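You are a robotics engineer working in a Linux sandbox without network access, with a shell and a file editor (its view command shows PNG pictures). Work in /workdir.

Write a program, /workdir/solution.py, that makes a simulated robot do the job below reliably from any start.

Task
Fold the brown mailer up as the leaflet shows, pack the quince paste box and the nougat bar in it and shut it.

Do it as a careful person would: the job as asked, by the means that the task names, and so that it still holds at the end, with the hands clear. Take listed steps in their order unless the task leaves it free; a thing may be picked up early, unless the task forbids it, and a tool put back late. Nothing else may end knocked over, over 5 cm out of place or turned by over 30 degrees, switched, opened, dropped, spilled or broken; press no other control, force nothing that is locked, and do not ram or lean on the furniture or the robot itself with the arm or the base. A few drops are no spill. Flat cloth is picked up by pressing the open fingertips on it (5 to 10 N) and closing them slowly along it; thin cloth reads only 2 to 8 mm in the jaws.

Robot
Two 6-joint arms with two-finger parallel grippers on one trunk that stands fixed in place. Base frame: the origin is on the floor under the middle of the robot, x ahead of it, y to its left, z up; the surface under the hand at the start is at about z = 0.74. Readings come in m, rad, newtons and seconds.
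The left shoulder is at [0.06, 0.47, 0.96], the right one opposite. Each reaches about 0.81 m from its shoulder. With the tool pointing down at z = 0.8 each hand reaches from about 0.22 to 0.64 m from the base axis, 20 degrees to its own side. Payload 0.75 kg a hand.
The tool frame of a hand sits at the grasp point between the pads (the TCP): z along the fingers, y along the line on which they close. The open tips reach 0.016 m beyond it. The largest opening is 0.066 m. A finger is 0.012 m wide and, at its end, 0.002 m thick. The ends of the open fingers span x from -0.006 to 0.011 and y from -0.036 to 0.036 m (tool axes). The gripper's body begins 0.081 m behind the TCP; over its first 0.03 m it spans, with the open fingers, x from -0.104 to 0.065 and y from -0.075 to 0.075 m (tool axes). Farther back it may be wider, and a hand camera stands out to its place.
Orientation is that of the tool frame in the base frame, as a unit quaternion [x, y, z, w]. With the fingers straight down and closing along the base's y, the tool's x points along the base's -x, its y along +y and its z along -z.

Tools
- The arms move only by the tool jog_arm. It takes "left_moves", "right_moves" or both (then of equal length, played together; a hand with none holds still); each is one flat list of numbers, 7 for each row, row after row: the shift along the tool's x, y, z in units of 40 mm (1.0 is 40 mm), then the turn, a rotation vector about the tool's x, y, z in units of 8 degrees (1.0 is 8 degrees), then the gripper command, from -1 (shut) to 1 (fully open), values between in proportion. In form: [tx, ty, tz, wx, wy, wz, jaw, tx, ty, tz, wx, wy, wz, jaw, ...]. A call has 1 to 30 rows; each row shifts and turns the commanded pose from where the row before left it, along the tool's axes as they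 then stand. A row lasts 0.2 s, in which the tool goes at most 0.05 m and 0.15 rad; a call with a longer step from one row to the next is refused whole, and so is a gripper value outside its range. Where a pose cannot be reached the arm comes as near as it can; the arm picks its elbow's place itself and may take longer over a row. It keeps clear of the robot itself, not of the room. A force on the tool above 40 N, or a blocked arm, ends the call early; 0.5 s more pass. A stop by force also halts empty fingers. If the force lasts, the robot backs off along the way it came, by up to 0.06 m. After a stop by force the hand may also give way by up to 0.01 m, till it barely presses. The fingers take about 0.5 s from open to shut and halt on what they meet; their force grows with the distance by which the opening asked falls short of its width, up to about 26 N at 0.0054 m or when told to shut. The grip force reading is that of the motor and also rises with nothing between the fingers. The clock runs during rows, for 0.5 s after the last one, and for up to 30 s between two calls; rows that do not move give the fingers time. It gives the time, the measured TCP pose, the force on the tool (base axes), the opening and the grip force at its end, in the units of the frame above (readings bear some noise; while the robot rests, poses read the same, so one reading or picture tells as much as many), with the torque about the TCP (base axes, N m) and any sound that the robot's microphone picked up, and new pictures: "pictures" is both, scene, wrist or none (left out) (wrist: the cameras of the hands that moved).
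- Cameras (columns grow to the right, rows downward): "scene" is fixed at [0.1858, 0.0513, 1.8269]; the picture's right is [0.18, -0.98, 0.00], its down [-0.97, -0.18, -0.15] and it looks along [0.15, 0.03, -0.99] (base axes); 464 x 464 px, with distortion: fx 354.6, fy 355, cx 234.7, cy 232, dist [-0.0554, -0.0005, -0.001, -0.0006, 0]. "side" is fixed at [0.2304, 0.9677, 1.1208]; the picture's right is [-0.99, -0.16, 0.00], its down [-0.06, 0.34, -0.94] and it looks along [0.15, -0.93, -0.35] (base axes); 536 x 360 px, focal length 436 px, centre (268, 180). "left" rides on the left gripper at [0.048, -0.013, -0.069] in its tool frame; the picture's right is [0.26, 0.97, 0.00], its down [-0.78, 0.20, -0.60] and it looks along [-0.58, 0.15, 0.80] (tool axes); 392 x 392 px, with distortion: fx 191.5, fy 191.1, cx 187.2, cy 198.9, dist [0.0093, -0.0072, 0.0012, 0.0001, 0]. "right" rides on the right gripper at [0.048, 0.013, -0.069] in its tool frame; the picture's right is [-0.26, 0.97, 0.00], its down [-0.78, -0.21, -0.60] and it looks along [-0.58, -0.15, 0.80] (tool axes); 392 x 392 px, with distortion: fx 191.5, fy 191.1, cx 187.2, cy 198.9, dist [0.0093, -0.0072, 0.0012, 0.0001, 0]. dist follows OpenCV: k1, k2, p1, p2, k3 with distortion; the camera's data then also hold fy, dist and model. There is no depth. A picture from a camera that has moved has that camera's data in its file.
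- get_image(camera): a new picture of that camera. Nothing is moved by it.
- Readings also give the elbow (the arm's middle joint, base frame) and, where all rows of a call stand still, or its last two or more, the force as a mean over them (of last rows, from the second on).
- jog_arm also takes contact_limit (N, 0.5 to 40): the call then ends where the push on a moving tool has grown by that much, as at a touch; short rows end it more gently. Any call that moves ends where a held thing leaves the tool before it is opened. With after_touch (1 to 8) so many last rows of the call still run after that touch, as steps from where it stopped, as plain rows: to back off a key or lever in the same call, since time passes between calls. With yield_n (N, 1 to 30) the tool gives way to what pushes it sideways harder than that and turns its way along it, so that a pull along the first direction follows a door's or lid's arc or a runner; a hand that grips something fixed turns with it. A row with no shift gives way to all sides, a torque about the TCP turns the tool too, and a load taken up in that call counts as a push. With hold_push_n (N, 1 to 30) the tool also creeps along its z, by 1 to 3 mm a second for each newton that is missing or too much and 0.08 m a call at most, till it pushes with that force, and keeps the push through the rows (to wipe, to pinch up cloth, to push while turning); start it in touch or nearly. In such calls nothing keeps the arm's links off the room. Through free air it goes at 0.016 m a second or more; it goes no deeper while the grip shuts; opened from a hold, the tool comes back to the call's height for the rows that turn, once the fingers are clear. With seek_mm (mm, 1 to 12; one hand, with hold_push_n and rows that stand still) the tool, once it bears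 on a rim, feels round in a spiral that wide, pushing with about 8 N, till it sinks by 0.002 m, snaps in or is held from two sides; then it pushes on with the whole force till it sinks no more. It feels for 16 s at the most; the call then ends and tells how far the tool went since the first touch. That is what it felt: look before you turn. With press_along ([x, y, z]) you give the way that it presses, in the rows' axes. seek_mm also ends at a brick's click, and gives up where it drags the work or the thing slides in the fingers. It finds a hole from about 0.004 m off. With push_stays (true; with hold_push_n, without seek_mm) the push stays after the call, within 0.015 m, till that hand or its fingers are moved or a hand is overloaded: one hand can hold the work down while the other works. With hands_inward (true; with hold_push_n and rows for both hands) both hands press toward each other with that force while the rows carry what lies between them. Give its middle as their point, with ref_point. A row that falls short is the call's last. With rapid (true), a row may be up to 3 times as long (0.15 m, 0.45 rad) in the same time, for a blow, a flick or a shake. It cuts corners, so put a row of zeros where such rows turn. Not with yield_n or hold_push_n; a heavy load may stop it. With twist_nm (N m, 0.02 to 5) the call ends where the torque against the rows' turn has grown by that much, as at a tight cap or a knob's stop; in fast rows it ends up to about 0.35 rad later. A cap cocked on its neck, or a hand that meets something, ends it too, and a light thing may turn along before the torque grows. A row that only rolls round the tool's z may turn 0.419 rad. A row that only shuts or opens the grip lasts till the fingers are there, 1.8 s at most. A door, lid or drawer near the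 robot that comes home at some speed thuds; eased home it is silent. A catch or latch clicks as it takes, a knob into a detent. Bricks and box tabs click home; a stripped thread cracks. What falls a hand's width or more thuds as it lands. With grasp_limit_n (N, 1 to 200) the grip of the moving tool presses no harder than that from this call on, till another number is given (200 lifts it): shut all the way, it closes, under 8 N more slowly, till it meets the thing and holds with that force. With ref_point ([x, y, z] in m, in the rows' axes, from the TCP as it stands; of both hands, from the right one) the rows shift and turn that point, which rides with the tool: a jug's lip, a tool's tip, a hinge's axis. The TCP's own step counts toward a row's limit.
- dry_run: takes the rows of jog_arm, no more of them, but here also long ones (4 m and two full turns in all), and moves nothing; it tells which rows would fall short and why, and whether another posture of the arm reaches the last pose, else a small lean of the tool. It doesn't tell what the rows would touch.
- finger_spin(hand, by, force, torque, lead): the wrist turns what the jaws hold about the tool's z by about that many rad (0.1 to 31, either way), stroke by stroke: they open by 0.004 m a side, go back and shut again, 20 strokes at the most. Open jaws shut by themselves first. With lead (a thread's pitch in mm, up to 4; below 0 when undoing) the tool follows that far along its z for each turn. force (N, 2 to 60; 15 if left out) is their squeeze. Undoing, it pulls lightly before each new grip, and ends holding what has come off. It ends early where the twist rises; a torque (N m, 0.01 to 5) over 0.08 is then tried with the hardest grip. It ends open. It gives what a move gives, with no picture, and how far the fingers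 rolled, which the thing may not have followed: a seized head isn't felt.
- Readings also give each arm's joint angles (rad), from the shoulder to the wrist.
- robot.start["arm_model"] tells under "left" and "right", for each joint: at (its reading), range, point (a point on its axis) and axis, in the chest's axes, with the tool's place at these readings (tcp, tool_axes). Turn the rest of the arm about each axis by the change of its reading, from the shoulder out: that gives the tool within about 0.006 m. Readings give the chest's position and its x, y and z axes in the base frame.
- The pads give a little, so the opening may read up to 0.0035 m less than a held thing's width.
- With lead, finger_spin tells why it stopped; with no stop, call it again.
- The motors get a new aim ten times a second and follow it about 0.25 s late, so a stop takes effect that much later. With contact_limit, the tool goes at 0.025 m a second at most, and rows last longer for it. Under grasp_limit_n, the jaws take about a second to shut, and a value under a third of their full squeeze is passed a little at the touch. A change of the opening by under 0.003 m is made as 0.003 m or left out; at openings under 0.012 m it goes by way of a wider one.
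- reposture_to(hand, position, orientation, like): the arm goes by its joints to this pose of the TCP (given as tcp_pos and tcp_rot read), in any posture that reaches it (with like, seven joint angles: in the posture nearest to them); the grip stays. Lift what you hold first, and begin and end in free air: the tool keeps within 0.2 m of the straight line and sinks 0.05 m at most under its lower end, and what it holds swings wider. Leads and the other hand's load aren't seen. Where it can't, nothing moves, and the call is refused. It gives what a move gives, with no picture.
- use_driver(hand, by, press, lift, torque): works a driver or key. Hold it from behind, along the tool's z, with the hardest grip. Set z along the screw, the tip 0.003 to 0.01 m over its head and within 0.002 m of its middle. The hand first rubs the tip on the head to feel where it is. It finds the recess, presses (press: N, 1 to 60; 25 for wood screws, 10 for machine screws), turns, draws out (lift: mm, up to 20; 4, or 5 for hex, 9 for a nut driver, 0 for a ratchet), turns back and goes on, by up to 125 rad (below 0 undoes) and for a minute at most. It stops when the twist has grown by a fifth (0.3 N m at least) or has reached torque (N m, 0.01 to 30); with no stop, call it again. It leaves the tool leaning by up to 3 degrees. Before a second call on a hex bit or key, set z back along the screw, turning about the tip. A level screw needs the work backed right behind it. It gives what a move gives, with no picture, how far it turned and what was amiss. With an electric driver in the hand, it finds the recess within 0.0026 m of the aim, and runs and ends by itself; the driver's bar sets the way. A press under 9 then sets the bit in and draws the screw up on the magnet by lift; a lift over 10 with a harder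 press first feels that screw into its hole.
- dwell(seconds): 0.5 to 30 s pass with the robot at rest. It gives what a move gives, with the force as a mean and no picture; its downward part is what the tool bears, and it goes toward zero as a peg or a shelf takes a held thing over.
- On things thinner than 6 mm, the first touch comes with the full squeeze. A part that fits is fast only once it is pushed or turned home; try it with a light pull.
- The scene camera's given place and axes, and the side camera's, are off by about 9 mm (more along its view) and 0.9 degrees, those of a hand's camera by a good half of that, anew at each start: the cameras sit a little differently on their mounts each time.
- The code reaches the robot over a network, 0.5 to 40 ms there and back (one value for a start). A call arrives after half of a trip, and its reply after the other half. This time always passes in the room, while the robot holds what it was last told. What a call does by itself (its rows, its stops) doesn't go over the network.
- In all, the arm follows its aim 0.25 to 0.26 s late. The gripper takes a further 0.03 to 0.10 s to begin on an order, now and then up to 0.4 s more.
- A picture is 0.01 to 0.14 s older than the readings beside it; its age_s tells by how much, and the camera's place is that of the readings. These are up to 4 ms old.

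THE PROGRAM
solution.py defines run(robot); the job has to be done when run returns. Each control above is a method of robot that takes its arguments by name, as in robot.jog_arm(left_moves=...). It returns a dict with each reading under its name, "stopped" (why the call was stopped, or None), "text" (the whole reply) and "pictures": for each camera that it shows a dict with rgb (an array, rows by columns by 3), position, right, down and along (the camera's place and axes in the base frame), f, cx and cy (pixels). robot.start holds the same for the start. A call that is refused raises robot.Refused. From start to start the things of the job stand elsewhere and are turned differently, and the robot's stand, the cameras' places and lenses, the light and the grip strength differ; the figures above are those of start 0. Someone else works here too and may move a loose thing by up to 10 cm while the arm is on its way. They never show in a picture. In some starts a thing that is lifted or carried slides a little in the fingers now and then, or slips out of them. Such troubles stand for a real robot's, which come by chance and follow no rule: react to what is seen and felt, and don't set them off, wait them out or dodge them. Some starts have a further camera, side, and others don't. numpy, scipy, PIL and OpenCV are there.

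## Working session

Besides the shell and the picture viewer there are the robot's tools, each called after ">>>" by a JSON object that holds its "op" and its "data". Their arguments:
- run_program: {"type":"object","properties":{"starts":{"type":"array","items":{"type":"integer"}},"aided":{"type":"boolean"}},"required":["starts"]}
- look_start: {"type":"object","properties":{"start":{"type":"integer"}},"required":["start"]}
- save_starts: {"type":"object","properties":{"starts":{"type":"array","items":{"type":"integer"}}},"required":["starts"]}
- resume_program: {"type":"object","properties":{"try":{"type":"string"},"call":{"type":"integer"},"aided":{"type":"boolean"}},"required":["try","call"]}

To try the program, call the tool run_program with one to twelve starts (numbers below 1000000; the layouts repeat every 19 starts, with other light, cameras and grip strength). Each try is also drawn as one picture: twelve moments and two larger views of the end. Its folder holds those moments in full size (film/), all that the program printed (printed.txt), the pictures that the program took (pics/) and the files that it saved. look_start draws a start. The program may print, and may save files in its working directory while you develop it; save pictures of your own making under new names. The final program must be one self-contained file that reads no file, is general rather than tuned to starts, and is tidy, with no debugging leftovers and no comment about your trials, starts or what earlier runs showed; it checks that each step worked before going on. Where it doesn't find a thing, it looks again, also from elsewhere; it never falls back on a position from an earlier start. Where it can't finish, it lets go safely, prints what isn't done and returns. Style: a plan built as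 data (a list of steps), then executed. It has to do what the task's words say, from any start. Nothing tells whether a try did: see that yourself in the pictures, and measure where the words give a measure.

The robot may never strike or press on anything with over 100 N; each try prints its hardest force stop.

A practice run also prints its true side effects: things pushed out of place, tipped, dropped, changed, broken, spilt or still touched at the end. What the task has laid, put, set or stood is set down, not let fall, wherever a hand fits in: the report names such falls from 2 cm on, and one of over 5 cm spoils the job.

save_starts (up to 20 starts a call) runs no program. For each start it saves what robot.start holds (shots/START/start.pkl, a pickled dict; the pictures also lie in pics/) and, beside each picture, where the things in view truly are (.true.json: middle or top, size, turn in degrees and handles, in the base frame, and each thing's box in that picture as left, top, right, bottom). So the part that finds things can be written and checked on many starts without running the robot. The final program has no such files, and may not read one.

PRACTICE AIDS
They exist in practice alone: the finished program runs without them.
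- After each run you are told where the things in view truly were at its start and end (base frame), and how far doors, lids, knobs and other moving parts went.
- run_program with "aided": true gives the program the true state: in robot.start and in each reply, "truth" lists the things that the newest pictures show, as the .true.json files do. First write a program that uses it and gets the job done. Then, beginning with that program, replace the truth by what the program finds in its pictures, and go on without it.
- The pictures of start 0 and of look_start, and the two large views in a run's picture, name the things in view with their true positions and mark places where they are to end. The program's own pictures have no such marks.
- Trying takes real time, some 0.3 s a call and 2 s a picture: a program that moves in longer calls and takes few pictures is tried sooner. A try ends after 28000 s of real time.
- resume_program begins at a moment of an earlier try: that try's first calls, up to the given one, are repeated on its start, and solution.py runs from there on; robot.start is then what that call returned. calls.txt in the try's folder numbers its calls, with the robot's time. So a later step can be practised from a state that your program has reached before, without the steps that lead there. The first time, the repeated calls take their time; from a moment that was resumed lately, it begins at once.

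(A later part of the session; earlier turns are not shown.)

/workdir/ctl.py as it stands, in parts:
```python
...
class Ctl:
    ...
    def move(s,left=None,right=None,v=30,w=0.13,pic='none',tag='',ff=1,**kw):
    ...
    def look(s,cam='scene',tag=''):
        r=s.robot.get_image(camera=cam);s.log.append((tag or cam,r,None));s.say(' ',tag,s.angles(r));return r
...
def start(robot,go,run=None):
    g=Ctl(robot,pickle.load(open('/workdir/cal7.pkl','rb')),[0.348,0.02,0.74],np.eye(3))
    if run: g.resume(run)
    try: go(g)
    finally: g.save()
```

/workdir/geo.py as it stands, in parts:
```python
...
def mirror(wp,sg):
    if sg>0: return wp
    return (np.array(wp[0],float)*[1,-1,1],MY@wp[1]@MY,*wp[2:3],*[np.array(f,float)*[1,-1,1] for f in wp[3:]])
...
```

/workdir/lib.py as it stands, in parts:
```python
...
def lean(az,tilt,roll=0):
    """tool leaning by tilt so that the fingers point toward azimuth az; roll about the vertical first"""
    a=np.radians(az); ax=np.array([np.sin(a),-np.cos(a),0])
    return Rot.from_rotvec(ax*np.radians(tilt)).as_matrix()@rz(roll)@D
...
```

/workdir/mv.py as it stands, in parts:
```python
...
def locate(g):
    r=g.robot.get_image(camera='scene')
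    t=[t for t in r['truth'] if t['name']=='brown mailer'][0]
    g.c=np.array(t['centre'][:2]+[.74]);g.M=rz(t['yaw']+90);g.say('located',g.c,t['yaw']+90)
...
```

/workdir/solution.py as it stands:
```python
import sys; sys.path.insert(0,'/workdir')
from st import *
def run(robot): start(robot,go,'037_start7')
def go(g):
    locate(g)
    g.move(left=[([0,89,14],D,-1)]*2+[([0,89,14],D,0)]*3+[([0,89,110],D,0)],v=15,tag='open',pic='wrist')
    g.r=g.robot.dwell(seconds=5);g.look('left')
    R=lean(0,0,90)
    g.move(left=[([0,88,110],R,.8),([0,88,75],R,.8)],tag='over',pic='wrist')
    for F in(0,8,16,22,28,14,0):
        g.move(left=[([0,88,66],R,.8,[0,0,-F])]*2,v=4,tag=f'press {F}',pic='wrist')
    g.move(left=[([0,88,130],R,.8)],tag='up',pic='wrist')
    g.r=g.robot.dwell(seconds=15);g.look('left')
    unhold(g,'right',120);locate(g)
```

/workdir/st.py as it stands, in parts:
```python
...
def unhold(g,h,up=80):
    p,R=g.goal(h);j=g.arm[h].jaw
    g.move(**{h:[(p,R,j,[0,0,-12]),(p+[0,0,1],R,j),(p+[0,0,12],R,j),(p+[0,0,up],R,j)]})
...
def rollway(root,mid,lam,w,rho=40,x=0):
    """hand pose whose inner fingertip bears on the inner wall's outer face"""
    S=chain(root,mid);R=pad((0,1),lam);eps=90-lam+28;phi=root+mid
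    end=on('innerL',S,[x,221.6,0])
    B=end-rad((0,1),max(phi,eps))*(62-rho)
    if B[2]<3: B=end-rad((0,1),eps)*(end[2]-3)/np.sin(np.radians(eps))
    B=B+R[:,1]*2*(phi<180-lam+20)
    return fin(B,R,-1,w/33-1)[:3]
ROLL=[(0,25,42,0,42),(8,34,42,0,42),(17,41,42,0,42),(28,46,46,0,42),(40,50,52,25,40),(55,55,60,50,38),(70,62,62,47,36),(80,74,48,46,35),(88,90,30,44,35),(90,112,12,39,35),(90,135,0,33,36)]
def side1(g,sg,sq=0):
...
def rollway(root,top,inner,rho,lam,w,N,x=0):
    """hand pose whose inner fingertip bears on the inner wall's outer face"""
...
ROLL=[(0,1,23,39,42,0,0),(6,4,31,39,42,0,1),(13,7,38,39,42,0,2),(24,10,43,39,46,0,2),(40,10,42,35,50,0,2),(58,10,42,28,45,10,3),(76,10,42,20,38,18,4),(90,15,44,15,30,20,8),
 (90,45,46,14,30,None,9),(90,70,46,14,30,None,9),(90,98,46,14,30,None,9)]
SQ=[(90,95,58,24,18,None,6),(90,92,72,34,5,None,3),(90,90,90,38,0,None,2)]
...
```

```bash
cd /workdir && cat st.py
```

```text
from mv import *
def setpose(g,x,y,yaw=0): g.c=np.array([x,y,.74]);g.M=rz(yaw)
def now(g,name):
    return [t['now'] for t in g.r['truth'] if t['name']=='brown mailer '+name]
def hold(g,h,p,R,jaw,N=26,side=(0,0),up=80):
    p=np.array(p,float)
    g.move(**{h:[(p+[0,0,up],R,jaw),(p+[0,0,12],R,jaw)]})
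    g.move(**{h:[(p+[0,0,2],R,jaw),(p+[0,0,2],R,jaw,[0,0,-N/2]),(p+[0,0,2],R,jaw,[0,0,-N]),(p+[0,0,2],R,jaw,[*side,-N])]},v=5,tag='hold')
def unhold(g,h,up=80):
    p,R=g.goal(h);j=g.arm[h].jaw
    g.move(**{h:[(p,R,j,[0,0,-12]),(p+[0,0,1],R,j),(p+[0,0,12],R,j),(p+[0,0,up],R,j)]})
def pry(g,sg,hinge,u,r,N,top,kap,lam=5,cam=1,up=90,turn=0,N0=None):
    h='left' if sg>0 else 'right';mv=lambda wps,**k:g.move(**{h:[mirror(w,sg) for w in wps]},**k)
    f=lambda p,F=(0,0,0),t=0:fin(p,pad(u,lam-t,cam),cam,1,F);o=np.array([*hinge,0.]);U=rad(u,0);e=o+U*r;N0=N0 or N
    mv([f(e+U*10+Z*up),f(e+U*8+Z*12)])
    mv([f(e+U*5+Z*4),f(e+U*5,-2*Z),f(e+U*4-Z,-8*Z),f(e-Z,-4*Z-4*U),f(e-U-Z,-min(N0,10)*U-4*Z)]+[f(e-U-Z,-N0*U-Z*k) for k in(13,22,22,13,5)],v=3,tag='in',pic='wrist')
    n=int(np.ceil(top/5))
    mv([f(o+rad(u,a)*(r-1),-rad(u,a)*np.interp(a,[0,20],[N0,N])+rad(u,a+90)*kap*el(a)/r,min(turn,a)) for a in np.linspace(0,top,n+1)],v=50,tag='lift')
    back=top*.4
    mv([f(o+rad(u,top)*(r-1),t=turn),f(o+rad(u,back)*(r+6),t=turn*.5),f(o+rad(u,back)*(r+15)+Z*10)],v=8,tag='off',pic='wrist')
RW=frame('wingL',dict(wingL=48))[1].T@pad((0,1),42)
def back1(g):
    H=lean(0,0,179);H0=lean(90,30,90)
    g.sync('right',[150,-100,150],H0);g.sync('left',[150,200,150],D)
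    hold(g,'right',[175,-55,3],H0,1,24,(0,6))
    pry(g,1,(182,82),(0,1),52.4,14,35,KAP*99)
    u=(0,1);o=np.array([182,82,1.5]);f=scoop(g,1,(182,82),u,52.4);A=pad(u,42)
    tip=lambda a:o+rad(u,a)*52-rad(u,48)*15-rad(u,a+90)*1.5
    g.move(left=[f(tip(a)) for a in(20,30,40,48)],v=5,tag='up')
    g.move(left=[fin(o+rad(u,48)*r-rad(u,138)*2,A,1,j) for r,j in((37,0.3),(15,-.3))],v=5,tag='slide')
    g.move(left=[(o+rad(u,48)*15,A,j) for j in(-.6,-1,-1,-1)],tag='pinch',pic='wrist')
    unhold(g,'right',40)
    g.move(right=[([-15,-30,60],H,1)],w=.14)
    hold(g,'right',[-15,-15,0],H,1,26,up=40)
    g.move(left=[(*on('wingL',dict(back=b,lid=l,wingL=w),[182,97,1.5],RW),-1) for b,l,w in((15,-8,45),(35,-15,35),(60,-20,18),(80,-20,5),(102,-20,0))],v=8,w=.08,tag='lifted',pic='wrist')
    g.r=g.robot.dwell(seconds=8)
    S=dict(back=54,lid=-3)
    g.move(left=[(*on('wingL',dict(back=b,lid=l),[182,97,1.5],RW),-1) for b,l in((80,-12),(54,-3))],v=8,w=.08,tag='back')
    g.move(left=[(*on('lid',S,[182,y,1.5],RW),0) for y in(97,97,170)],v=20,tag='open',pic='wrist')
def drag(g,h,to,yaw=0,N=15):
    """move the blank so that its centre is at base position to"""
    p,R=g.goal(h);j=g.arm[h].jaw
    Q=g.M.T@rz(yaw);d=(np.array([*to,.74])-g.c)@g.M*1000;F=d/np.linalg.norm(d)*N*.55-Z*N
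    g.move(**{h:[(p,R,j,-Z*N),(p,R,j,F),(d+Q@p,Q@R,j,F),(d+Q@p,Q@R,j,F),(d+Q@p,Q@R,j,-Z*N)]},v=10,w=.03,tag='drag')
def sweep(o,u,r,a,lam,depth=12,kap=0):
    """outer fingertip position and force that hold a flap at angle a"""
    p=o+rad(u,a)*r-rad(u,max(a,90-lam))*depth-rad(u,a+90)*1.5
    p[2]=max(p[2],1.5)
    return p,rad(u,a+90)*kap*el(a)/(r-depth*(a>90-lam))
def front(g):
    HF=lean(90,25,-90)
    g.move(right=[([0,-90,130],g.goal('right')[1],-1)])
    g.sync('right',[10,-90,130],HF)
    hold(g,'right',[30,-58,0],HF,-1,26,(-8,0))
    u=(-1,0)
    g.sync('left',[-90,60,150],pad(u,5,-1))
    pry(g,1,(-56.5,-28),u,61.3,18,52,KAP*180,cam=-1)
    o=np.array([-56.5,35,1.5]);A=lambda lam:rx(-15)@pad(u,lam,-1)
    g.move(left=[fin([-130,35,30],A(8),-1),fin([-124,35,8],A(8),-1)],v=15,tag='under',pic='wrist')
    for aa in((22,30,40,50,60),(70,80,90,100),(110,120,130,140,148)):
        w=[]
        for a in aa:
            lam=np.interp(a,[22,60],[8,15]);p,F=sweep(o,u,61.3,a,lam,np.interp(a,[22,60],[17,12]),kap=KAP*180)
            w.append(fin(p,A(lam),-1,np.interp(a,[60,120],[1,0]),F*np.interp(a,[22,60],[.3,1])))
        g.move(left=w,v=6,tag=f'push {a}',pic='wrist');g.look('side')
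    g.r=g.robot.dwell(seconds=11);g.look('side')
    w=[]
    for a in(135,120,105,90,75):
        p,F=sweep(o,u,61.3,a,15);w.append(fin(p,A(15),-1,0 if a>110 else 1,rad(u,a+90)*max(0,a-90)/60*10))
    g.move(left=w+[fin(p+[-5,0,70],A(15),-1)],v=10,tag='ease',pic='wrist');g.look('side')
def back2(g):
    S=dict(back=43,lid=0);H=lean(0,0,179)
    unhold(g,'right',100)
    g.move(left=[([-40,200,170],g.goal('left')[1],1)],right=[([0,-90,130],g.goal('right')[1],-1)])
    g.sync('right',[-5,-40,130],H)
    hold(g,'right',[-10,-5,0],H,1,26,(5,0))
    g.sync('left',*on('lid',S,[185,200,20],RW))
    g.move(left=[(*on('lid',S,[185,y,1.5],RW),j) for y,j in((170,1),(66,1))],v=20,tag='on',pic='wrist')
    g.move(left=[(*on('lid',S,[185,66,1.5],RW),j) for j in(0,-.6,-1,-1)],tag='pinch',pic='wrist')
    for b,l in((52,-15),(68,-38),(82,-54),(96,-64),(108,-70),(130,-72),(146,-76),(158,-80)):
        F=zforce(b,l,65,20,43)*(.75 if b<110 else 1)
        if b>140: F=np.array([-2,0,-22-(b>150)*4.])
        g.move(left=[(*on('lid',dict(back=b,lid=l),[185,66,1.5],RW),-1,F)],v=5,w=.05,tag=f'b{b} l{l} F{F.round()}',pic='wrist')
        if b==108:
            g.look('side');unhold(g,'right',80)
            g.move(right=[([-45,-40,120],H,1),([-45,-200,150],H,1)],tag='holder off',pic='wrist')
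    g.look('side');g.r=g.robot.dwell(seconds=12);g.look('side')
    g.move(left=[(*on('lid',dict(back=b,lid=l),[185,66,1.5],RW),-1,zforce(b,l,65,20)*k) for b,l,k in((140,-74,.9),(128,-66,.66),(108,-56,.33),(92,-46,0))],v=8,w=.08,tag='ease',pic='wrist')
    S=dict(back=92,lid=-46)
    g.move(left=[(*on('lid',S,[185,y,1.5],RW),.3) for y in(66,66,66,170)],v=20,tag='open',pic='both')
    g.look('side')
def earway(e,a,z=18,r=40):
    """closed tip pose and force that hold the left front (e=-1) or back (e=1) ear at angle a"""
    d=np.array([-e*np.sin(np.radians(a)),np.cos(np.radians(a)),0]);n=np.array([-e*d[1],e*d[0],0]);yaw=(e>0)*np.interp(a,[0,80],[0,22])
    return np.array([e*(58.5+3*(e>0)),90,z])+d*r-n*np.interp(a,[0,60,90],[10,6,5]),lean(-90+yaw,40,-90+yaw),-1,n*KAP*57*el(max(a,0))/r
HE=lean(90,8,-90)
def ear(g,sg,e,top=125):
    h='left' if sg>0 else 'right';mv=lambda wps,**k:g.move(**{h:[mirror(w,sg) for w in wps]},**k)
    R=earway(e,0)[1];p=np.array([(-102,126)[e>0],(120,113)[e>0],17.])
    mv([(p+[0,70,40],R,-1),(p+[0,35,5],R,-1),(p,R,-1)],v=20,tag='ear')
    for aa in((-20,0,20,40,60),(80,100,112,top)):
        mv([earway(e,a) for a in aa],v=8,tag=f'ear {aa[-1]}',pic='wrist')
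    g.r=g.robot.dwell(seconds=10);g.look('side')
    p,R=earway(e,55)[:2]
    mv([earway(e,a)[:3] for a in(100,75,55)]+[(p+[0,60,40],R,-1)],v=15,tag='ear off',pic='wrist')
def ears(g,sg):
    h,o=('left','right')[::sg]
    g.sync(o,*mirror(([0,-90,150],HE),sg));g.sync(h,*mirror(([-40,220,130],earway(-1,0)[1]),sg))
    hold(g,o,*mirror(([0,-45,0],HE),sg),1,20,up=90)
    ear(g,sg,-1);ear(g,sg,1)
    unhold(g,o,120)
def chain(root,mid): return dict(outerL=root,topL=mid/2,innerL=mid/2)
def rollway(root,mid,lam,w,rho=40,x=0):
    """hand pose whose inner fingertip bears on the inner wall's outer face"""
    S=chain(root,mid);R=pad((0,1),lam);eps=90-lam+28;phi=root+mid
    end=on('innerL',S,[x,221.6,0])
    B=end-rad((0,1),max(phi,eps))*(62-rho)
    if B[2]<3: B=end-rad((0,1),eps)*(end[2]-3)/np.sin(np.radians(eps))
    B=B+R[:,1]*2*(phi<180-lam+20)
    return fin(B,R,-1,w/33-1)[:3]
ROLL=[(0,25,42,0,42),(8,34,42,0,42),(17,41,42,0,42),(28,46,46,0,42),(40,50,52,25,40),(55,55,60,50,38),(70,62,62,47,36),(80,74,48,46,35),(88,90,30,44,35),(90,112,12,39,35),(90,135,0,33,36)]
def side1(g,sg,sq=0):
    h,o=('left','right')[::sg];mv=lambda wps,**k:g.move(**{h:[mirror(w,sg) for w in wps]},**k)
    g.sync(o,*mirror(([0,-70,170],HE),sg))
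    hold(g,o,*mirror(([0,-45,0],HE),sg),-.5,26,(0,5*sg))
    if sq: square(g,sg)
    g.sync(h,*mirror(([0,230,150],D),sg))
    u=(0,1);r=62.1;N0,N=7,12;lam=4.5
    f=lambda p,F=(0,0,0),t=0:fin(p,pad(u,lam-t),1,1,F);o=np.array([0,159.5,0.]);U=rad(u,0);e=o+U*r
    mv([f(e+U*10+Z*90),f(e+U*8+Z*12)])
    mv([f(e+U*5+Z*4),f(e+U*5,-2*Z),f(e+U*4-Z,-8*Z),f(e-Z,-4*Z-4*U),f(e-U-Z,-N0*U-4*Z)]+[f(e-U-Z,-N0*U-Z*k) for k in(13,22,22,13,5)],v=3,tag='in',pic='wrist')
    for aa in((0,5),(10,15),(20,25,30),(35,40,45),(50,55,60)):
        mv([f(o+rad(u,a)*(r-1),-rad(u,a)*np.interp(a,[0,20,45,60],[N0,N,N,8])+rad(u,a+90)*KAP*107*el(a/2)/r,np.interp(a,[0,10,30,60],[0,10,10,0])) for a in aa],v=50,tag=f'lift {aa[-1]}',pic='wrist')
    mv([f(o+rad(u,45)*(r-1)),f(o+rad(u,25)*(r+4)),f(o+rad(u,25)*(r+18)+Z*10),f(e+U*25+Z*70)],v=8,tag='off',pic='wrist')
def side2(g,sg):
    h,o=('left','right')[::sg];mv=lambda wps,**k:g.move(**{h:[mirror(w,sg) for w in wps]},**k)
    p,R,j=rollway(*ROLL[0])
    mv([(p+[0,35,50],R,-1),(p+[0,25,3],R,-1)],tag='ready')
    mv([(p,R,-1)],v=6,tag='under',pic='wrist')
    for s in ROLL[1:]:
        p,R,j=rollway(*s);F=np.array([0,-3,0]) if s[0]>30 else np.zeros(3)
        mv([(p,R,j,F)],v=6,w=.07,tag=f'roll {s}',pic='wrist')
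        if s[1] in(62,90,135): g.look('side')
    for w,z in((26,32),(18,28),(12,26),(4,26),(4,26)):
        mv([(*fin([0,94.6,z],D,1,w/33-1)[:3],[0,-3,0])]*2,v=6,tag=f'squeeze {w}',pic='wrist');g.say('   width',g.arm[h].width)
    g.look('side')
    mv([([0,89,26],D,0)]*3+[([0,89,110],D,0)],v=15,tag='open',pic='wrist');g.look('side')
NAMES={'back':'back wall','front':'front wall','lid':'lid','tuck':'tuck flap'}
def state(g):
    S=g.__dict__.setdefault('S',{})
    for tag,r,_ in g.log:
        for t in r.get('truth',[]):
            if 'now' in t: S[t['name'][13:]]=t['now']
    return S
def square(g,sg):
    h,o=('left','right')[::sg];mv=lambda wps,**k:g.move(**{h:[mirror(w,sg) for w in wps]},**k)
    u=(-1,0);A=rx(-15)@pad(u,8,-1);O=np.array([-56.5,45,1.5])
    at=lambda a:fin(O+rad(u,a)*48-rad(u,a+90)*1.5,A,-1,0.3)
    g.sync(h,*mirror(([-60,70,160],A),sg))
    mv([(at(58)[0]+Z*60,A,.3),at(58)],tag='ready')
    mv([at(92),at(92)],v=6,tag='push')
    mv([at(75),(at(75)[0]+Z*90,A,1)],tag='off',pic='wrist')
    T=state(g);S=dict(back=T['back wall'],lid=T['lid'])
    mv([([0,200,170],A,1)])
    g.sync(h,*mirror(on('lid',S,[185,190,15],RW),sg))
    mv([(*on('lid',S,[185,y,1.5],RW),j) for y,j in((170,1),(72,1))],v=20,tag='on',pic='wrist')
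    mv([(*on('lid',S,[185,72,1.5],RW),j) for j in(0,-.6,-1,-1)],tag='pinch')
    S=dict(back=91,lid=-46)
    mv([(*on('lid',S,[185,72,1.5],RW),-1,[-2,0,-2])]*2,v=5,w=.05,tag='square',pic='wrist')
    mv([(*on('lid',S,[185,y,1.5],RW),.3) for y in(72,72,72,170)],v=20,tag='open',pic='wrist');g.look('side')
def rollway(root,top,inner,rho,lam,w,N,x=0):
    """hand pose whose inner fingertip bears on the inner wall's outer face"""
    S=dict(outerL=root,topL=top,innerL=inner);R=pad((0,1),lam);eps=90-lam+28;phi=root+top+inner;u=(0,1)
    end=on('innerL',S,[x,221.6,0])
    B=end-rad(u,max(phi,eps))*(58.6-rho)
    if B[2]<3: B=end-rad(u,eps)*(end[2]-3)/np.sin(np.radians(eps))
    B=B+R[:,1]*np.interp(phi+lam,[180,225],[2,0])
    if w is None: w=(94.6-B[1])/np.cos(np.radians(lam))
    return fin(B,R,-1,w/33-1,rad(u,phi+90)*N)
ROLL=[(0,1,23,39,42,0,0),(6,4,31,39,42,0,1),(13,7,38,39,42,0,2),(24,10,43,39,46,0,2),(40,10,42,35,50,0,2),(58,10,42,28,45,10,3),(76,10,42,20,38,18,4),(90,15,44,15,30,20,8),
 (90,45,46,14,30,None,9),(90,70,46,14,30,None,9),(90,98,46,14,30,None,9)]
SQ=[(90,95,58,24,18,None,6),(90,92,72,34,5,None,3),(90,90,90,38,0,None,2)]
def side2(g,sg):
    h,o=('left','right')[::sg];mv=lambda wps,**k:g.move(**{h:[mirror(w,sg) for w in wps]},**k)
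    p,R,j,F=rollway(*ROLL[0])
    mv([(p+[0,35,50],R,-1),(p+[0,25,3],R,-1)],tag='ready')
    mv([(p,R,-1)],v=6,tag='under',pic='wrist')
    for s in ROLL[1:]:
        mv([rollway(*s)],v=6,w=.07,tag=f'roll {s[:3]}',pic='wrist')
    g.r=g.robot.dwell(seconds=8);g.look(h)
    for s in SQ:
        mv([rollway(*s)],v=6,w=.07,tag=f'sq {s[:3]}',pic='wrist');g.say('   width',g.arm[h].width)
    p,R=g.goal(h);mv([mirror((p,R,-1,[0,0,-6]),sg)]*3,tag='shut',pic='wrist')
    mv([([0,89,26],D,0)]*3+[([0,89,110],D,0)],v=15,tag='open',pic='wrist');g.look('side')
```

>>> {"op": "resume_program", "data": {"try": "037_start7", "call": 162, "aided": true}}

```text
start 7: the program ran to its end; ended at 382 s after 17 calls; force stops 0; side effects: none; picture: runs/038_start7/film.png
truly, at the start (base frame, m): brown mailer middle [0.348, 0.02, 0.741], turned -90.0 degrees; quince paste box middle [0.379, -0.353, 0.749], turned -91.0 degrees; brown mailer inside top [0.352, 0.02, 0.743], turned -90.0 degrees; nougat bar middle [0.384, 0.422, 0.749], turned 41.0 degrees; brown mailer left inner wall middle [0.348, 0.214, 0.741], turned to 0.0 degrees (shut 90.0, open 0.0); brown mailer left wall top middle [0.348, 0.18, 0.741], turned to 0.0 degrees (shut 90.0, open 0.0); brown mailer left back ear middle [0.435, 0.135, 0.741], turned to 0.0 degrees (shut 90.0, open 0.0); brown mailer left outer wall middle [0.348, 0.145, 0.741], turned to -0.0 degrees (shut 90.0, open 0.0); brown mailer left lid wing middle [0.523, 0.125, 0.741], turned to 0.0 degrees (shut 90.0, open 0.0); brown mailer left front ear middle [0.261, 0.135, 0.741], turned to -0.0 degrees (shut 90.0, open 0.0); brown mailer back wall middle [0.436, 0.02, 0.741], turned to -0.0 degrees (shut 90.0, open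 0.0); brown mailer right front ear middle [0.261, -0.095, 0.741], turned to -0.0 degrees (shut 90.0, open 0.0); brown mailer right outer wall middle [0.348, -0.105, 0.741], turned to -0.0 degrees (shut 90.0, open 0.0); brown mailer lid middle [0.522, 0.02, 0.741], turned to -0.0 degrees (shut 90.0, open 0.0); brown mailer right wall top middle [0.348, -0.14, 0.741], turned to 0.0 degrees (shut 90.0, open 0.0); brown mailer front wall middle [0.26, 0.02, 0.741], turned to 0.0 degrees (shut 90.0, open 0.0)
truly, at the end (base frame, m): brown mailer middle [0.379, 0.017, 0.741], turned -89.0 degrees; quince paste box middle [0.379, -0.353, 0.749], turned -91.0 degrees; brown mailer inside top [0.383, 0.017, 0.743], turned -89.0 degrees; nougat bar middle [0.384, 0.422, 0.749], turned 41.0 degrees; brown mailer left wall top middle [0.376, 0.107, 0.804], turned to 90.9 degrees (shut 90.0, open 0.0); brown mailer left lid wing middle [0.473, 0.124, 0.844], turned to 10.3 degrees (shut 90.0, open 0.0); brown mailer right lid wing middle [0.481, -0.086, 0.841], turned to 0.2 degrees (shut 90.0, open 0.0); brown mailer lid middle [0.478, 0.02, 0.841], turned to -46.4 degrees (shut 90.0, open 0.0); brown mailer right back ear middle [0.414, -0.077, 0.772], turned to 77.7 degrees (shut 90.0, open 0.0); brown mailer right front ear middle [0.348, -0.079, 0.772], turned to 77.9 degrees (shut 90.0, open 0.0); brown mailer left inner wall middle [0.376, 0.104, 0.773], turned to 88.5 degrees (shut 90.0, open 0.0); brown mailer left outer wall middle [0.376, 0.111, 0.773], turned to 89.5 degrees (shut 90.0, open 0.0); brown mailer left back ear middle [0.409, 0.108, 0.773], turned to 89.5 degrees (shut 90.0, open 0.0); brown mailer back wall middle [0.436, 0.019, 0.773], turned to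 88.0 degrees (shut 90.0, open 0.0); brown mailer front wall middle [0.321, 0.016, 0.773], turned to 88.1 degrees (shut 90.0, open 0.0); brown mailer right outer wall middle [0.382, -0.108, 0.742], turned to 0.7 degrees (shut 90.0, open 0.0)
truly, parts that move: brown mailer left inner wall turns from 90 (shut) to 0 (open) degrees: 0 at the start, 0 to 111.5 on the way, 88.5 at the end; brown mailer left wall top turns from 90 (shut) to 0 (open) degrees: 0 at the start, 0 to 91 on the way, 90.9 at the end; brown mailer left back ear turns from 90 (shut) to 0 (open) degrees: 0 at the start, 0 to 89.6 on the way, 89.5 at the end; brown mailer left outer wall turns from 90 (shut) to 0 (open) degrees: -0 at the start, -0 to 90.4 on the way, 89.5 at the end; brown mailer left lid wing turns from 90 (shut) to 0 (open) degrees: 0 at the start, 0 to 10.3 on the way, 10.3 at the end; brown mailer left front ear turns from 90 (shut) to 0 (open) degrees: -0 at the start, -0 to 90.6 on the way, 89.5 at the end; brown mailer back wall turns from 90 (shut) to 0 (open) degrees: -0 at the start, -0 to 88 on the way, 88 at the end; brown mailer right front ear turns from 90 (shut) to 0 (open) degrees: -0 at the start, -0 to 77.9 on the way, 77.9 at the end
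```

```bash
cd /workdir && cat runs/038_start7/out.txt | cut -c1-330
```

```text
343 resumed after w0 z8 F-22 L[33, 85, 13] e[1.6, -5.7, 4.8] F[5, -11, 20] R[32, -49, 3] e[-1.5, 0.6, 0.7] F[3, -1, 28] | M[32, -3, 0] y1 t0 BW=84 FW=84 LFE=90 LIW=103 LLW=10 LOW=90 LWT=77 RBE=78 RFE=78
located [0.38  0.017 0.74 ] 1.0
347 open L[0, 88, 111] e[-0.3, -0.5, 1.3] F[-1, 0, -4] | M[-1, 0, 0] y2 t0 BW=84 FW=84 L=-46 LFE=90 LIW=102 LLW=10 LOW=90 LWT=78 RBE=78 RFE=78
   M[-1, 0, 0] y2 t0 BW=84 FW=84 L=-46 LFE=90 LIW=102 LLW=10 LOW=90 LWT=78 RBE=78 RFE=78
356 over L[0, 89, 74] e[0.1, 0.6, -0.7] F[1, 0, 2] | M[-1, 0, 0] y1 t0 BW=84 FW=84 LBE=90 LFE=90 LIW=102 LLW=10 LOW=90 LWT=78 RBE=78 RFE=78
357 press 0 L[0, 88, 66] e[-0.2, -0.1, 0.2] F[0, -1, 8] heard: click, click | M[-1, 0, 0] y1 t0 BW=86 FW=86 LBE=90 LFE=90 LIW=98 LLW=10 LOW=90 LWT=81 RBE=78 RFE=78
358 press 8 L[0, 88, 66] e[-0.3, -0.1, 0.1] F[1, -1, 13] | M[-1, 0, 0] y1 t0 BW=88 FW=88 L=-46 LBE=90 LIW=98 LLW=10 LOW=90 LWT=81 RBE=78 RFE=78
359 press 16 L[-1, 88, 65] e[-0.6, 0.2, -1.0] F[2, -2, 16] | M[-1, 0, 0] y1 t0 BW=88 FW=88 L=-46 LBE=90 LIW=91 LLW=10 LOW=90 LWT=88 RBE=78 RFE=78
360 press 22 L[-1, 88, 65] e[-0.7, 0.3, -1.2] F[6, -7, 23] | M[-1, 0, 0] y1 t0 BW=88 FW=88 L=-46 LBE=90 LIW=90 LLW=10 LOW=90 LWT=90 RBE=78 RFE=78
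361 press 28 L[-1, 88, 65] e[-0.6, 0.1, -1.5] F[8, -8, 33] | M[-1, 0, 0] y1 t0 BW=88 FW=88 L=-46 LBE=90 LIW=89 LLW=10 LOW=90 LWT=91 RBE=78 RFE=78
362 press 14 L[-1, 88, 65] e[-0.7, 0.1, -1.4] F[4, -6, 20] | M[-1, 0, 0] y1 t0 BW=88 FW=88 L=-46 LBE=90 LIW=89 LLW=10 LOW=90 LWT=91 RBE=78 RFE=78
363 press 0 L[-1, 88, 65] e[-0.6, 0.0, -1.2] F[0, -1, 8] | M[-1, 0, 0] y1 t0 BW=88 FW=88 L=-46 LBE=90 LIW=88 LLW=10 LOW=90 LWT=91 RBE=78 RFE=78
364 up L[0, 88, 130] e[-0.4, 0.2, 0.2] F[-1, 0, -4] | M[-1, 0, 0] y1 t0 BW=88 FW=88 L=-46 LBE=90 LIW=88 LLW=10 LOW=90 LWT=91 RBE=78 RFE=78
   M[-1, 0, 0] y1 t0 BW=88 FW=88 L=-46 LBE=90 LIW=88 LLW=10 LOW=90 LWT=91 RBE=78 RFE=78
382  R[1, -47, 123] e[0.1, 0.0, 1.4] F[0, 0, -3] | M[-1, 0, 0] y1 t0 BW=88 FW=88 L=-46 LBE=90 LIW=88 LLW=10 LOW=90 LWT=91 RBE=78 RFE=78
located [0.379 0.017 0.74 ] 1.0
```

View /workdir/runs/038_start7/film.png

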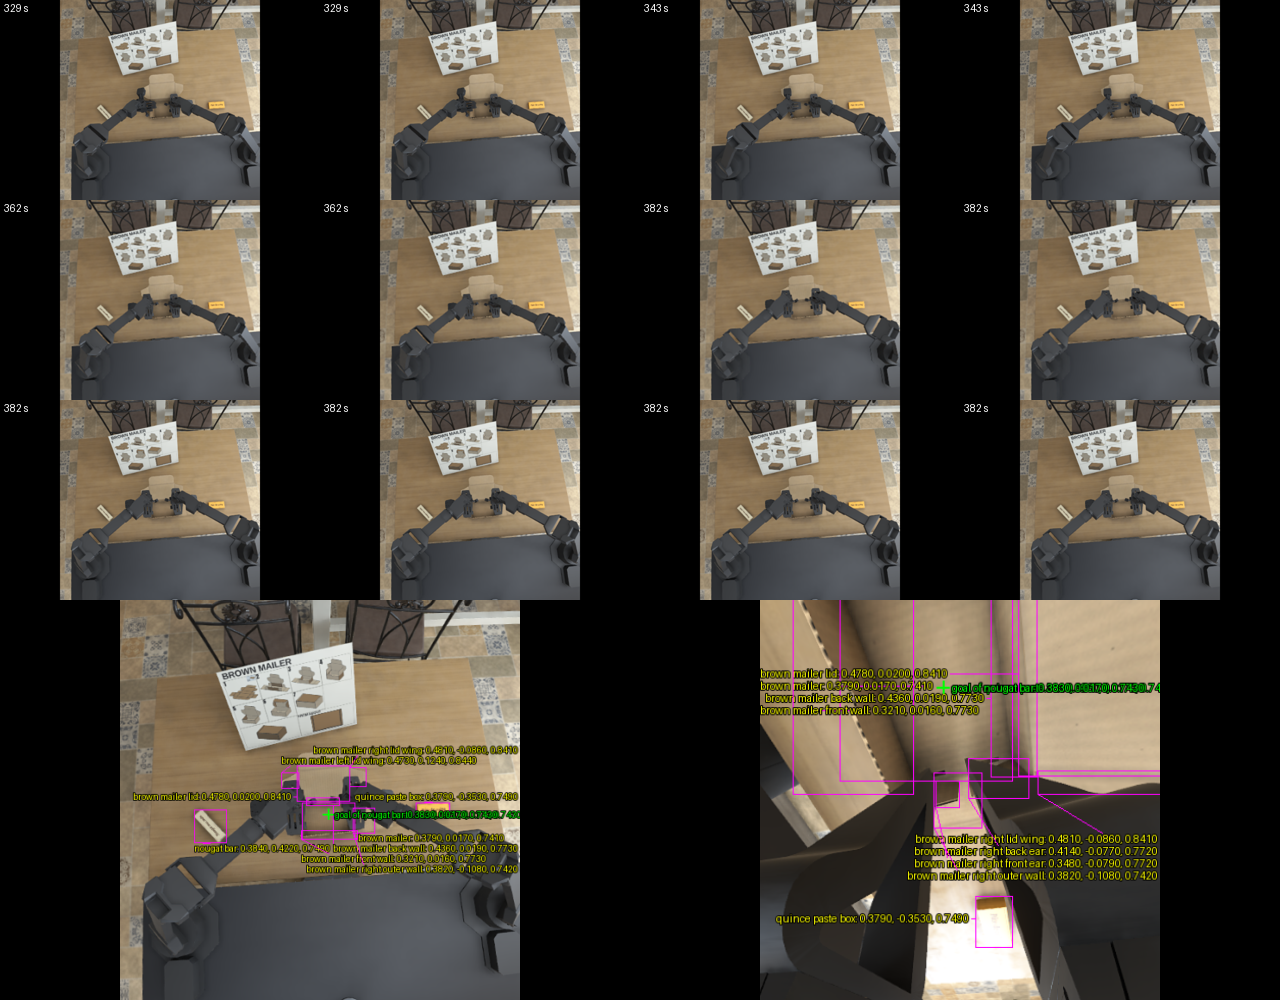

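```bash
cd /workdir && ls runs/037_start7 && cat runs/037_start7/out.txt | cut -c1-260; cat runs/037_start7/solution.py 2>/dev/null; cat geo.py; cat runs/038_start7/calls.txt | tail -22 | cut -c1-120
```

```text
calls.txt
film
film.png
log.pkl
out.txt
pics
printed.txt
solution.py
331 resumed after sq (90, 92, 72) L[32, 81, 31] e[0.6, 0.4, -0.0] F[-5, 2, 2] R[33, -50, 3] e[-1.1, 0.1, 0.7] F[2, -2, 30] | M[33, -4, 0] y1 t0 BW=84 FW=84 LBE=89 LFE=89 LIW=75 LLW=10 LOW=89 LWT=89 RBE=78 RFE=78
located [0.381 0.016 0.74 ] 1.0
332 w25 z28 F0 L[0, 82, 29] e[0.0, -1.0, 1.2] F[-5, 5, 1] | M[0, 0, 0] y1 t0 BW=84 FW=84 LFE=89 LIW=68 LLW=10 LOW=89 LWT=89 RBE=78 RFE=78
   width 0.0248 0.5
333 w29 z12 F0 L[2, 79, 13] e[2.1, -1.6, 1.0] F[-3, 5, 3] | M[0, 0, 0] y1 t0 BW=84 FW=84 LFE=89 LIW=69 LLW=10 LOW=89 LWT=90 RBE=78 RFE=78
   width 0.0294 1.5
335 w25 z12 F0 L[3, 83, 13] e[2.6, 0.2, 1.3] F[5, -6, -3] | M[0, 0, 0] y1 t0 BW=84 FW=84 LFE=89 LIW=86 LLW=10 LOW=89 LWT=79 RBE=78 RFE=78
   width 0.0248 0.8
336 w22 z12 F0 L[2, 83, 13] e[2.4, -0.7, 1.5] F[7, -8, -3] | M[0, 0, 0] y1 t0 BW=84 FW=84 LFE=89 LIW=86 LLW=10 LOW=89 LWT=81 RBE=78 RFE=78
   width 0.022 0.7
337 w19 z12 F0 L[2, 84, 14] e[2.3, -1.9, 1.7] F[4, -6, 0] | M[0, 0, 0] y1 t0 BW=84 FW=84 LFE=89 LIW=87 LLW=10 LOW=89 LWT=81 RBE=78 RFE=78
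   width 0.0199 3.5
338 w16 z12 F0 L[3, 88, 14] e[2.6, 0.8, 2.4] F[-2, 8, 6] | M[0, 0, 0] y1 t0 BW=84 FW=84 LFE=91 LIW=112 LLW=10 LOW=90 LWT=68 RBE=78 RFE=78
   width 0.0095 15.7
338 w13 z12 F0 L[3, 88, 14] e[2.8, -0.6, 1.6] F[5, -7, -3] | M[0, 0, 0] y1 t0 BW=84 FW=84 LFE=90 LIW=108 LLW=10 LOW=90 LWT=70 RBE=78 RFE=78
   width 0.0129 0.4
340 w10 z12 F0 L[3, 88, 14] e[2.7, -2.2, 1.7] F[5, -6, 0] | M[0, 0, 0] y1 t0 BW=84 FW=84 LFE=90 LIW=109 LLW=10 LOW=90 LWT=70 RBE=78 RFE=78
   width 0.0105 2.1
340 w6 z12 F0 L[2, 88, 14] e[2.4, -3.6, 1.5] F[8, -10, 0] | M[0, 0, 0] y1 t0 BW=84 FW=84 LFE=90 LIW=110 LLW=10 LOW=90 LWT=70 RBE=78 RFE=78
   width 0.0084 16.7
341 w0 z12 F0 L[1, 89, 14] e[1.2, -6.0, 1.6] F[8, -13, 0] | M[-1, 1, 0] y1 t0 BW=84 FW=84 LFE=90 LIW=110 LLW=10 LOW=90 LWT=70 RBE=78 RFE=78
   width 0.0084 17.7
342 w0 z10 F-10 L[1, 89, 13] e[1.4, -5.8, 3.3] F[5, -8, 14] | M[-1, 1, 0] y1 t0 BW=84 FW=84 LFE=90 LIW=109 LLW=10 LOW=90 LWT=71 RBE=78 RFE=78
   width 0.0088 17.3
343 w0 z8 F-22 L[1, 89, 13] e[1.4, -5.8, 4.8] F[6, -10, 21] | M[-1, 1, 0] y1 t0 BW=84 FW=84 LFE=90 LIW=103 LLW=10 LOW=90 LWT=77 RBE=78 RFE=78
   width 0.0088 17.7
344 open L[-3, 97, 2] e[-2.9, 8.1, -108.3] F[-2, 2, 7] STOP stopped in row 2 (left hand): the force on the tool passed its limit at 40 N (the readings are from  stops so far: 1, the hardest at 40 N stopped in row 2 (left hand): the force on the tool passed its
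import sys; sys.path.insert(0,'/workdir')
from st import *
def run(robot): start(robot,go,'036_start7')
def go(g):
    locate(g)
    def to(w,z,F=0,n=2):
        g.move(left=[fin([0,95,z],D,1,max(w,0)/33-1,[0,0,F])]*n,v=5,tag=f'w{w} z{z} F{F}',pic='wrist');g.say('   width',g.arm['left'].width,g.r['left_grasp_force'])
    to(25,28);to(29,12)
    for w in(25,22,19,16,13,10,6): to(w,12)
    to(0,12);to(0,10,-10);to(0,8,-22)
    g.move(left=[([0,89,12],D,0)]*3+[([0,89,110],D,0)],v=15,tag='open',pic='wrist');g.look('side')
import numpy as np, cv2, kin
from scipy.spatial.transform import Rotation as Rot
from scipy.spatial import ConvexHull
from lib import rx,ry,rz,lean,D
MID=1.5
def rect(x0,x1,y0,y1): return [(x0,y0),(x1,y0),(x1,y1),(x0,y1)]
EAR=[(59,90),(116,90),(114.5,115),(101,140.3),(63,140.3),(59,136)]
# name: parent, hinge point, axis, outline
P={'floor':(None,None,None,rect(-56.5,56.5,-93.1,93.1)),
 'front':('floor',(-56.5,0),(0,1),rect(-117.8,-56.5,-90,90)),
 'back':('floor',(56.5,0),(0,-1),rect(56.5,119.8,-90,90)),
 'lid':('back',(119.8,0),(0,-1),rect(119.8,229,-82,82)),
 'tuck':('lid',(229,0),(0,-1),[(229,-76),(268,-76),(277,-72),(282,-66),(284,-59),(284,59),(282,66),(277,72),(268,76),(229,76)])}
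for s,n in((1,'L'),(-1,'R')):
    m=lambda o,a=1:[(x*a,y*s) for x,y in o][::int(a*s)]
    P['fear'+n]=('front',(0,90*s),(s,0),m(EAR,-1));P['bear'+n]=('back',(0,90*s),(s,0),m(EAR))
    P['wing'+n]=('lid',(0,82*s),(s,0),m([(122,82),(221,82),(203,134.4),(167,134.4),(152.2,124.7),(137.3,112.7),(128.5,102.6),(123.4,92)]))
    P['outer'+n]=('floor',(0,93.1*s),(s,0),m(rect(-57.3,57.3,93.1,156.1)))
    P['top'+n]=('outer'+n,(0,156.1*s),(s,0),m(rect(-54,54,156.1,163)))
    P['inner'+n]=('top'+n,(0,163*s),(s,0),m([(-53.4,163),(53.4,163),(50.6,221.6),(-50.6,221.6)]))
def frame(name,A):
    """(origin, rotation) taking flat coordinates of a panel to the mailer frame"""
    par,h,ax,_=P[name]
    if par is None: return np.zeros(3),np.eye(3)
    o,R=frame(par,A);Q=Rot.from_rotvec(np.array([*ax,0.])*np.radians(A.get(name,0))).as_matrix();h=np.array([*h,MID])
    return o+R@(h-Q@h),R@Q
def on(name,A,p,R=None):
    o,Q=frame(name,A);p=o+Q@np.array(p,float)
    return p if R is None else (p,Q@R)
def slab(name,A):
    o,R=frame(name,A);return np.array([(x,y,z) for z in(0,3) for x,y in P[name][3]])@R.T+o
def cub(x0,x1,y0,y1,z0,z1): return np.array([(x,y,z) for x in(x0,x1) for y in(y0,y1) for z in(z0,z1)],float)
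def hand(w,sg):
    H={}
    for s in(1,-1):
        H['f+' if s>0 else 'f-']=np.array([(x-3.5,s*(w/2+y),-z) for z,xs,t in((0,(-2,9),2),(62,(-36,26),35),(75,(-33,26),41),(88,(-30,26),41)) for x in xs for y in(0,t)],float)
    H['rail']=cub(-30,24,-76,76,-118,-88);H['cam']=cub(20,62,-13*sg-14,-13*sg+14,-105,-78);H['dummy']=cub(-114,-50,-31,31,-160,-103);H['body']=cub(-50,30,-38,38,-250,-118)
    return H
def dist(A,B):
    """signed distance of two convex point sets (approx. for overlap)"""
    M=(A[:,None]-B[None]).reshape(-1,3);lo=np.maximum(M.min(0),-M.max(0)).max()
    if lo>40: return lo
    return ConvexHull(M,qhull_options='QJ').equations[:,3].max()
MY=np.diag([1.,-1,1])
def mirror(wp,sg):
    if sg>0: return wp
    return (np.array(wp[0],float)*[1,-1,1],MY@wp[1]@MY,*wp[2:3],*[np.array(f,float)*[1,-1,1] for f in wp[3:]])
def solid(wp,sg):
    w=33*((wp[2] if len(wp)>2 and wp[2] is not None else -1)+1);return {k:v@wp[1].T+wp[0] for k,v in hand(w,sg).items()}
def joints(h,wp,c,M=np.eye(3)):
    R=M@wp[1];return kin.ik(h,np.array([*c[:2],.74])+M@np.array(wp[0],float)/1000-R@[.0035,0,.0137],R)
def check(A,left=None,right=None,c=(.37,0),lim=8):
    W={k:slab(k,A) for k in P};W['deck']=cub(-400,180-c[0]*1000,-700,700,33,94);W['table']=cub(-160,600,-700,700,-30,0)
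    out=[];Hs={}
    for h,wp,sg in(('left',left,1),('right',right,-1)):
        if wp is None: continue
        Hs[h]=solid(wp,sg);q=joints(h,wp,c)
        out.append(f"{h[0].upper()}:"+('UNREACH' if q is None else f"m{np.degrees(kin.margin(q)):.0f} q3={np.degrees(q[2]):.0f} q456={np.round(np.degrees(q[3:])).astype(int).tolist()}"))
        for k,v in Hs[h].items():
            for n,b in W.items():
                d=dist(v,b)
                if d<lim: out.append(f"{k}/{n}={d:.0f}")
    if len(Hs)==2:
        d=min((dist(a,b),k,n) for k,a in Hs['left'].items() for n,b in Hs['right'].items());out.append(f"hands {d[1]}/{d[2]}={d[0]:.0f}")
    return ' '.join(out)
def draw(A,left=None,right=None,c=(.37,0),views=((180,25),(90,0),(180,89)),s=0.9,size=400):
    S=[(slab(k,A),(110,160,200)) for k in P]
    for wp,sg,col in((left,1,(200,120,100)),(right,-1,(110,190,110))):
        if wp is not None: S+=[(v,col) for v in solid(wp,sg).values()]
    ims=[]
    for az,el in views:
        a,e=np.radians([az,el]);f=np.array([np.cos(a)*np.cos(e),np.sin(a)*np.cos(e),np.sin(e)]);r=np.array([-np.sin(a),np.cos(a),0]);u=np.cross(f,r)
        im=np.full((size,size,3),255,np.uint8);Z=np.full((size,size),-1e9);yy,xx=np.mgrid[:size,:size];ID=np.zeros((size,size),int);k=0
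        for V,col in S:
            V=V-[40,0,80];Q=np.c_[V@r*s+size/2,size/2-V@u*s,V@f];hl=ConvexHull(Q,qhull_options='QJ');k+=1
            for t,eq in zip(hl.simplices,hl.equations):
                if eq[2]<1e-3: continue
                m=cv2.fillConvexPoly(np.zeros((size,size),np.uint8),np.round(Q[t,:2]).astype(np.int32),1)>0
                z=np.clip(-(eq[0]*xx+eq[1]*yy+eq[3])/eq[2],Q[t,2].min(),Q[t,2].max());m&=z>Z;Z[m]=z[m];im[m]=np.array(col)*(0.65+0.35*(eq[2]*.8-eq[1]*.5+eq[0]*.2));ID[m]=k
        im[(ID!=np.roll(ID,1,0))|(ID!=np.roll(ID,1,1))]=0;ims.append(im)
    return np.hstack(ims)
158 339.5 s jog_arm
159 340.4 s jog_arm
160 341.4 s jog_arm
161 342.3 s jog_arm
162 343.3 s jog_arm
163 343.4 s get_image
164 346.7 s jog_arm
165 352.3 s dwell
166 352.3 s get_image
167 355.9 s jog_arm
168 357.2 s jog_arm
169 358.2 s jog_arm
170 359.1 s jog_arm
171 360.1 s jog_arm
172 361.0 s jog_arm
173 362.0 s jog_arm
174 362.9 s jog_arm
175 364.1 s jog_arm
176 379.6 s dwell
177 379.7 s get_image
178 381.6 s jog_arm
179 381.6 s get_image
```

```bash
cd /workdir && cat >> st.py <<'EOF'
def side2(g,sg):
    h,o=('left','right')[::sg];mv=lambda wps,**k:g.move(**{h:[mirror(w,sg) for w in wps]},**k)
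    p,R,j,F=rollway(*ROLL[0])
    mv([(p+[0,35,50],R,-1),(p+[0,25,3],R,-1)],tag='ready')
    mv([(p,R,-1)],v=6,tag='under',pic='wrist')
    for s in ROLL[1:]:
        mv([rollway(*s)],v=6,w=.07,tag=f'roll {s[:3]}')
    g.r=g.robot.dwell(seconds=8);g.look(h)
    for s in SQ[:2]:
        mv([rollway(*s)],v=6,w=.07,tag=f'sq {s[:3]}')
    for w,z in((25,28),(29,12),(25,12),(22,12),(19,12),(16,12),(12,12),(9,12)):
        mv([fin([0,95,z],D,1,w/33-1)]*2,v=5,tag=f'w{w} z{z}');g.say('   width',g.arm[h].width,g.r[h+'_grasp_force'])
    mv([([0,89,13],D,0)]*3+[([0,89,110],D,0)],v=15,tag='open',pic='wrist')
    R=lean(0,0,90)
    mv([([0,88,110],R,.8),([0,88,75],R,.8)],tag='over',pic='wrist')
    mv([([0,88,66],R,.8,[0,0,-F]) for F in(0,8,16,22,22,22,10,0)],v=4,tag='press')
    mv([([0,88,130],R,.8)],tag='up',pic='wrist')
    unhold(g,o,130)
EOF
cat > solution.py <<'EOF'
import sys; sys.path.insert(0,'/workdir')
from st import *
def run(robot): start(robot,go,'038_start7')
def go(g):
    locate(g)
    side1(g,-1);side2(g,-1);locate(g)
EOF
```

```text
(no output)
```

>>> {"op": "resume_program", "data": {"try": "038_start7", "call": 179, "aided": true}}

```text
start 7: the program crashed; ended at 434 s after 32 calls; force stops 0; side effects: gift box is still touched; gift box right side is still touched; gift box right inner is still touched; picture: runs/039_start7/film.png
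truly, at the start (base frame, m): brown mailer middle [0.348, 0.02, 0.741], turned -90.0 degrees; quince paste box middle [0.379, -0.353, 0.749], turned -91.0 degrees; brown mailer inside top [0.352, 0.02, 0.743], turned -90.0 degrees; nougat bar middle [0.384, 0.422, 0.749], turned 41.0 degrees; brown mailer left inner wall middle [0.348, 0.214, 0.741], turned to 0.0 degrees (shut 90.0, open 0.0); brown mailer left wall top middle [0.348, 0.18, 0.741], turned to 0.0 degrees (shut 90.0, open 0.0); brown mailer left back ear middle [0.435, 0.135, 0.741], turned to 0.0 degrees (shut 90.0, open 0.0); brown mailer left outer wall middle [0.348, 0.145, 0.741], turned to -0.0 degrees (shut 90.0, open 0.0); brown mailer left lid wing middle [0.523, 0.125, 0.741], turned to 0.0 degrees (shut 90.0, open 0.0); brown mailer left front ear middle [0.261, 0.135, 0.741], turned to -0.0 degrees (shut 90.0, open 0.0); brown mailer back wall middle [0.436, 0.02, 0.741], turned to -0.0 degrees (shut 90.0, open 0.0); brown mailer right front ear middle [0.261, -0.095, 0.741], turned to -0.0 degrees (shut 90.0, open 0.0); brown mailer right outer wall middle [0.348, -0.105, 0.741], turned to -0.0 degrees (shut 90.0, open 0.0); brown mailer lid middle [0.522, 0.02, 0.741], turned to -0.0 degrees (shut 90.0, open 0.0); brown mailer right wall top middle [0.348, -0.14, 0.741], turned to 0.0 degrees (shut 90.0, open 0.0); brown mailer front wall middle [0.26, 0.02, 0.741], turned to 0.0 degrees (shut 90.0, open 0.0)
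truly, at the end (base frame, m): brown mailer middle [0.378, 0.017, 0.741], turned -88.0 degrees; quince paste box middle [0.379, -0.353, 0.749], turned -91.0 degrees; brown mailer inside top [0.382, 0.017, 0.743], turned -88.0 degrees; nougat bar middle [0.384, 0.422, 0.749], turned 41.0 degrees; brown mailer right inner wall middle [0.381, -0.062, 0.776], turned to 79.6 degrees (shut 90.0, open 0.0); brown mailer right outer wall middle [0.381, -0.077, 0.773], turned to 88.9 degrees (shut 90.0, open 0.0); brown mailer right back ear middle [0.414, -0.072, 0.773], turned to 89.4 degrees (shut 90.0, open 0.0); brown mailer right wall top middle [0.381, -0.074, 0.805], turned to 84.6 degrees (shut 90.0, open 0.0); brown mailer left inner wall middle [0.376, 0.103, 0.773], turned to 88.6 degrees (shut 90.0, open 0.0); brown mailer right front ear middle [0.348, -0.074, 0.773], turned to 89.4 degrees (shut 90.0, open 0.0); brown mailer left outer wall middle [0.375, 0.11, 0.773], turned to 89.5 degrees (shut 90.0, open 0.0); brown mailer left front ear middle [0.343, 0.106, 0.773], turned to 89.5 degrees (shut 90.0, open 0.0); brown mailer left wall top middle [0.376, 0.107, 0.804], turned to 90.7 degrees (shut 90.0, open 0.0); brown mailer front wall middle [0.321, 0.015, 0.773], turned to 87.8 degrees (shut 90.0, open 0.0); brown mailer back wall middle [0.436, 0.018, 0.773], turned to 87.7 degrees (shut 90.0, open 0.0); brown mailer right lid wing middle [0.482, -0.086, 0.841], turned to 0.2 degrees (shut 90.0, open 0.0)
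truly, parts that move: brown mailer left inner wall turns from 90 (shut) to 0 (open) degrees: 0 at the start, 0 to 103.3 on the way, 88.6 at the end; brown mailer left wall top turns from 90 (shut) to 0 (open) degrees: 0 at the start, 0 to 91 on the way, 90.7 at the end; brown mailer left back ear turns from 90 (shut) to 0 (open) degrees: 0 at the start, 0 to 89.5 on the way, 89.5 at the end; brown mailer left outer wall turns from 90 (shut) to 0 (open) degrees: -0 at the start, -0 to 89.9 on the way, 89.5 at the end; brown mailer left lid wing turns from 90 (shut) to 0 (open) degrees: 0 at the start, 0 to 10.3 on the way, 10.3 at the end; brown mailer left front ear turns from 90 (shut) to 0 (open) degrees: -0 at the start, -0 to 89.6 on the way, 89.5 at the end; brown mailer back wall turns from 90 (shut) to 0 (open) degrees: -0 at the start, -0 to 88.1 on the way, 87.7 at the end; brown mailer right front ear turns from 90 (shut) to 0 (open) degrees: -0 at the start, -0 to 90.1 on the way, 89.4 at the end
Traceback (most recent call last):
  File "solution.py", line 3, in run
    def run(robot): start(robot,go,'038_start7')
                    ~~~~~^^^^^^^^^^^^^^^^^^^^^^^
  File "/workdir/ctl.py", line 102, in start
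    try: go(g)
         ~~^^^
  File "solution.py", line 6, in go
    side1(g,-1);side2(g,-1);locate(g)
                ~~~~~^^^^^^
  File "/workdir/st.py", line 206, in side2
    mv([fin([0,95,z],D,1,w/33-1)]*2,v=5,tag=f'w{w} z{z}');g.say('   width',g.arm[h].width,g.r[h+'_grasp_force'])
    ~~^^^^^^^^^^^^^^^^^^^^^^^^^^^^^^^^^^^^^^^^^^^^^^^^^^^
  File "/workdir/st.py", line 196, in <lambda>
    h,o=('left','right')[::sg];mv=lambda wps,**k:g.move(**{h:[mirror(w,sg) for w in wps]},**k)
                                                 ~~~~~~^^^^^^^^^^^^^^^^^^^^^^^^^^^^^^^^^^^^^^^
  File "/workdir/ctl.py", line 69, in move
    if not kw: raise RuntimeError('stopped')
               ^^^^^^^^^^^^^^^^^^^^^^^^^^^^^
RuntimeError: stopped
```

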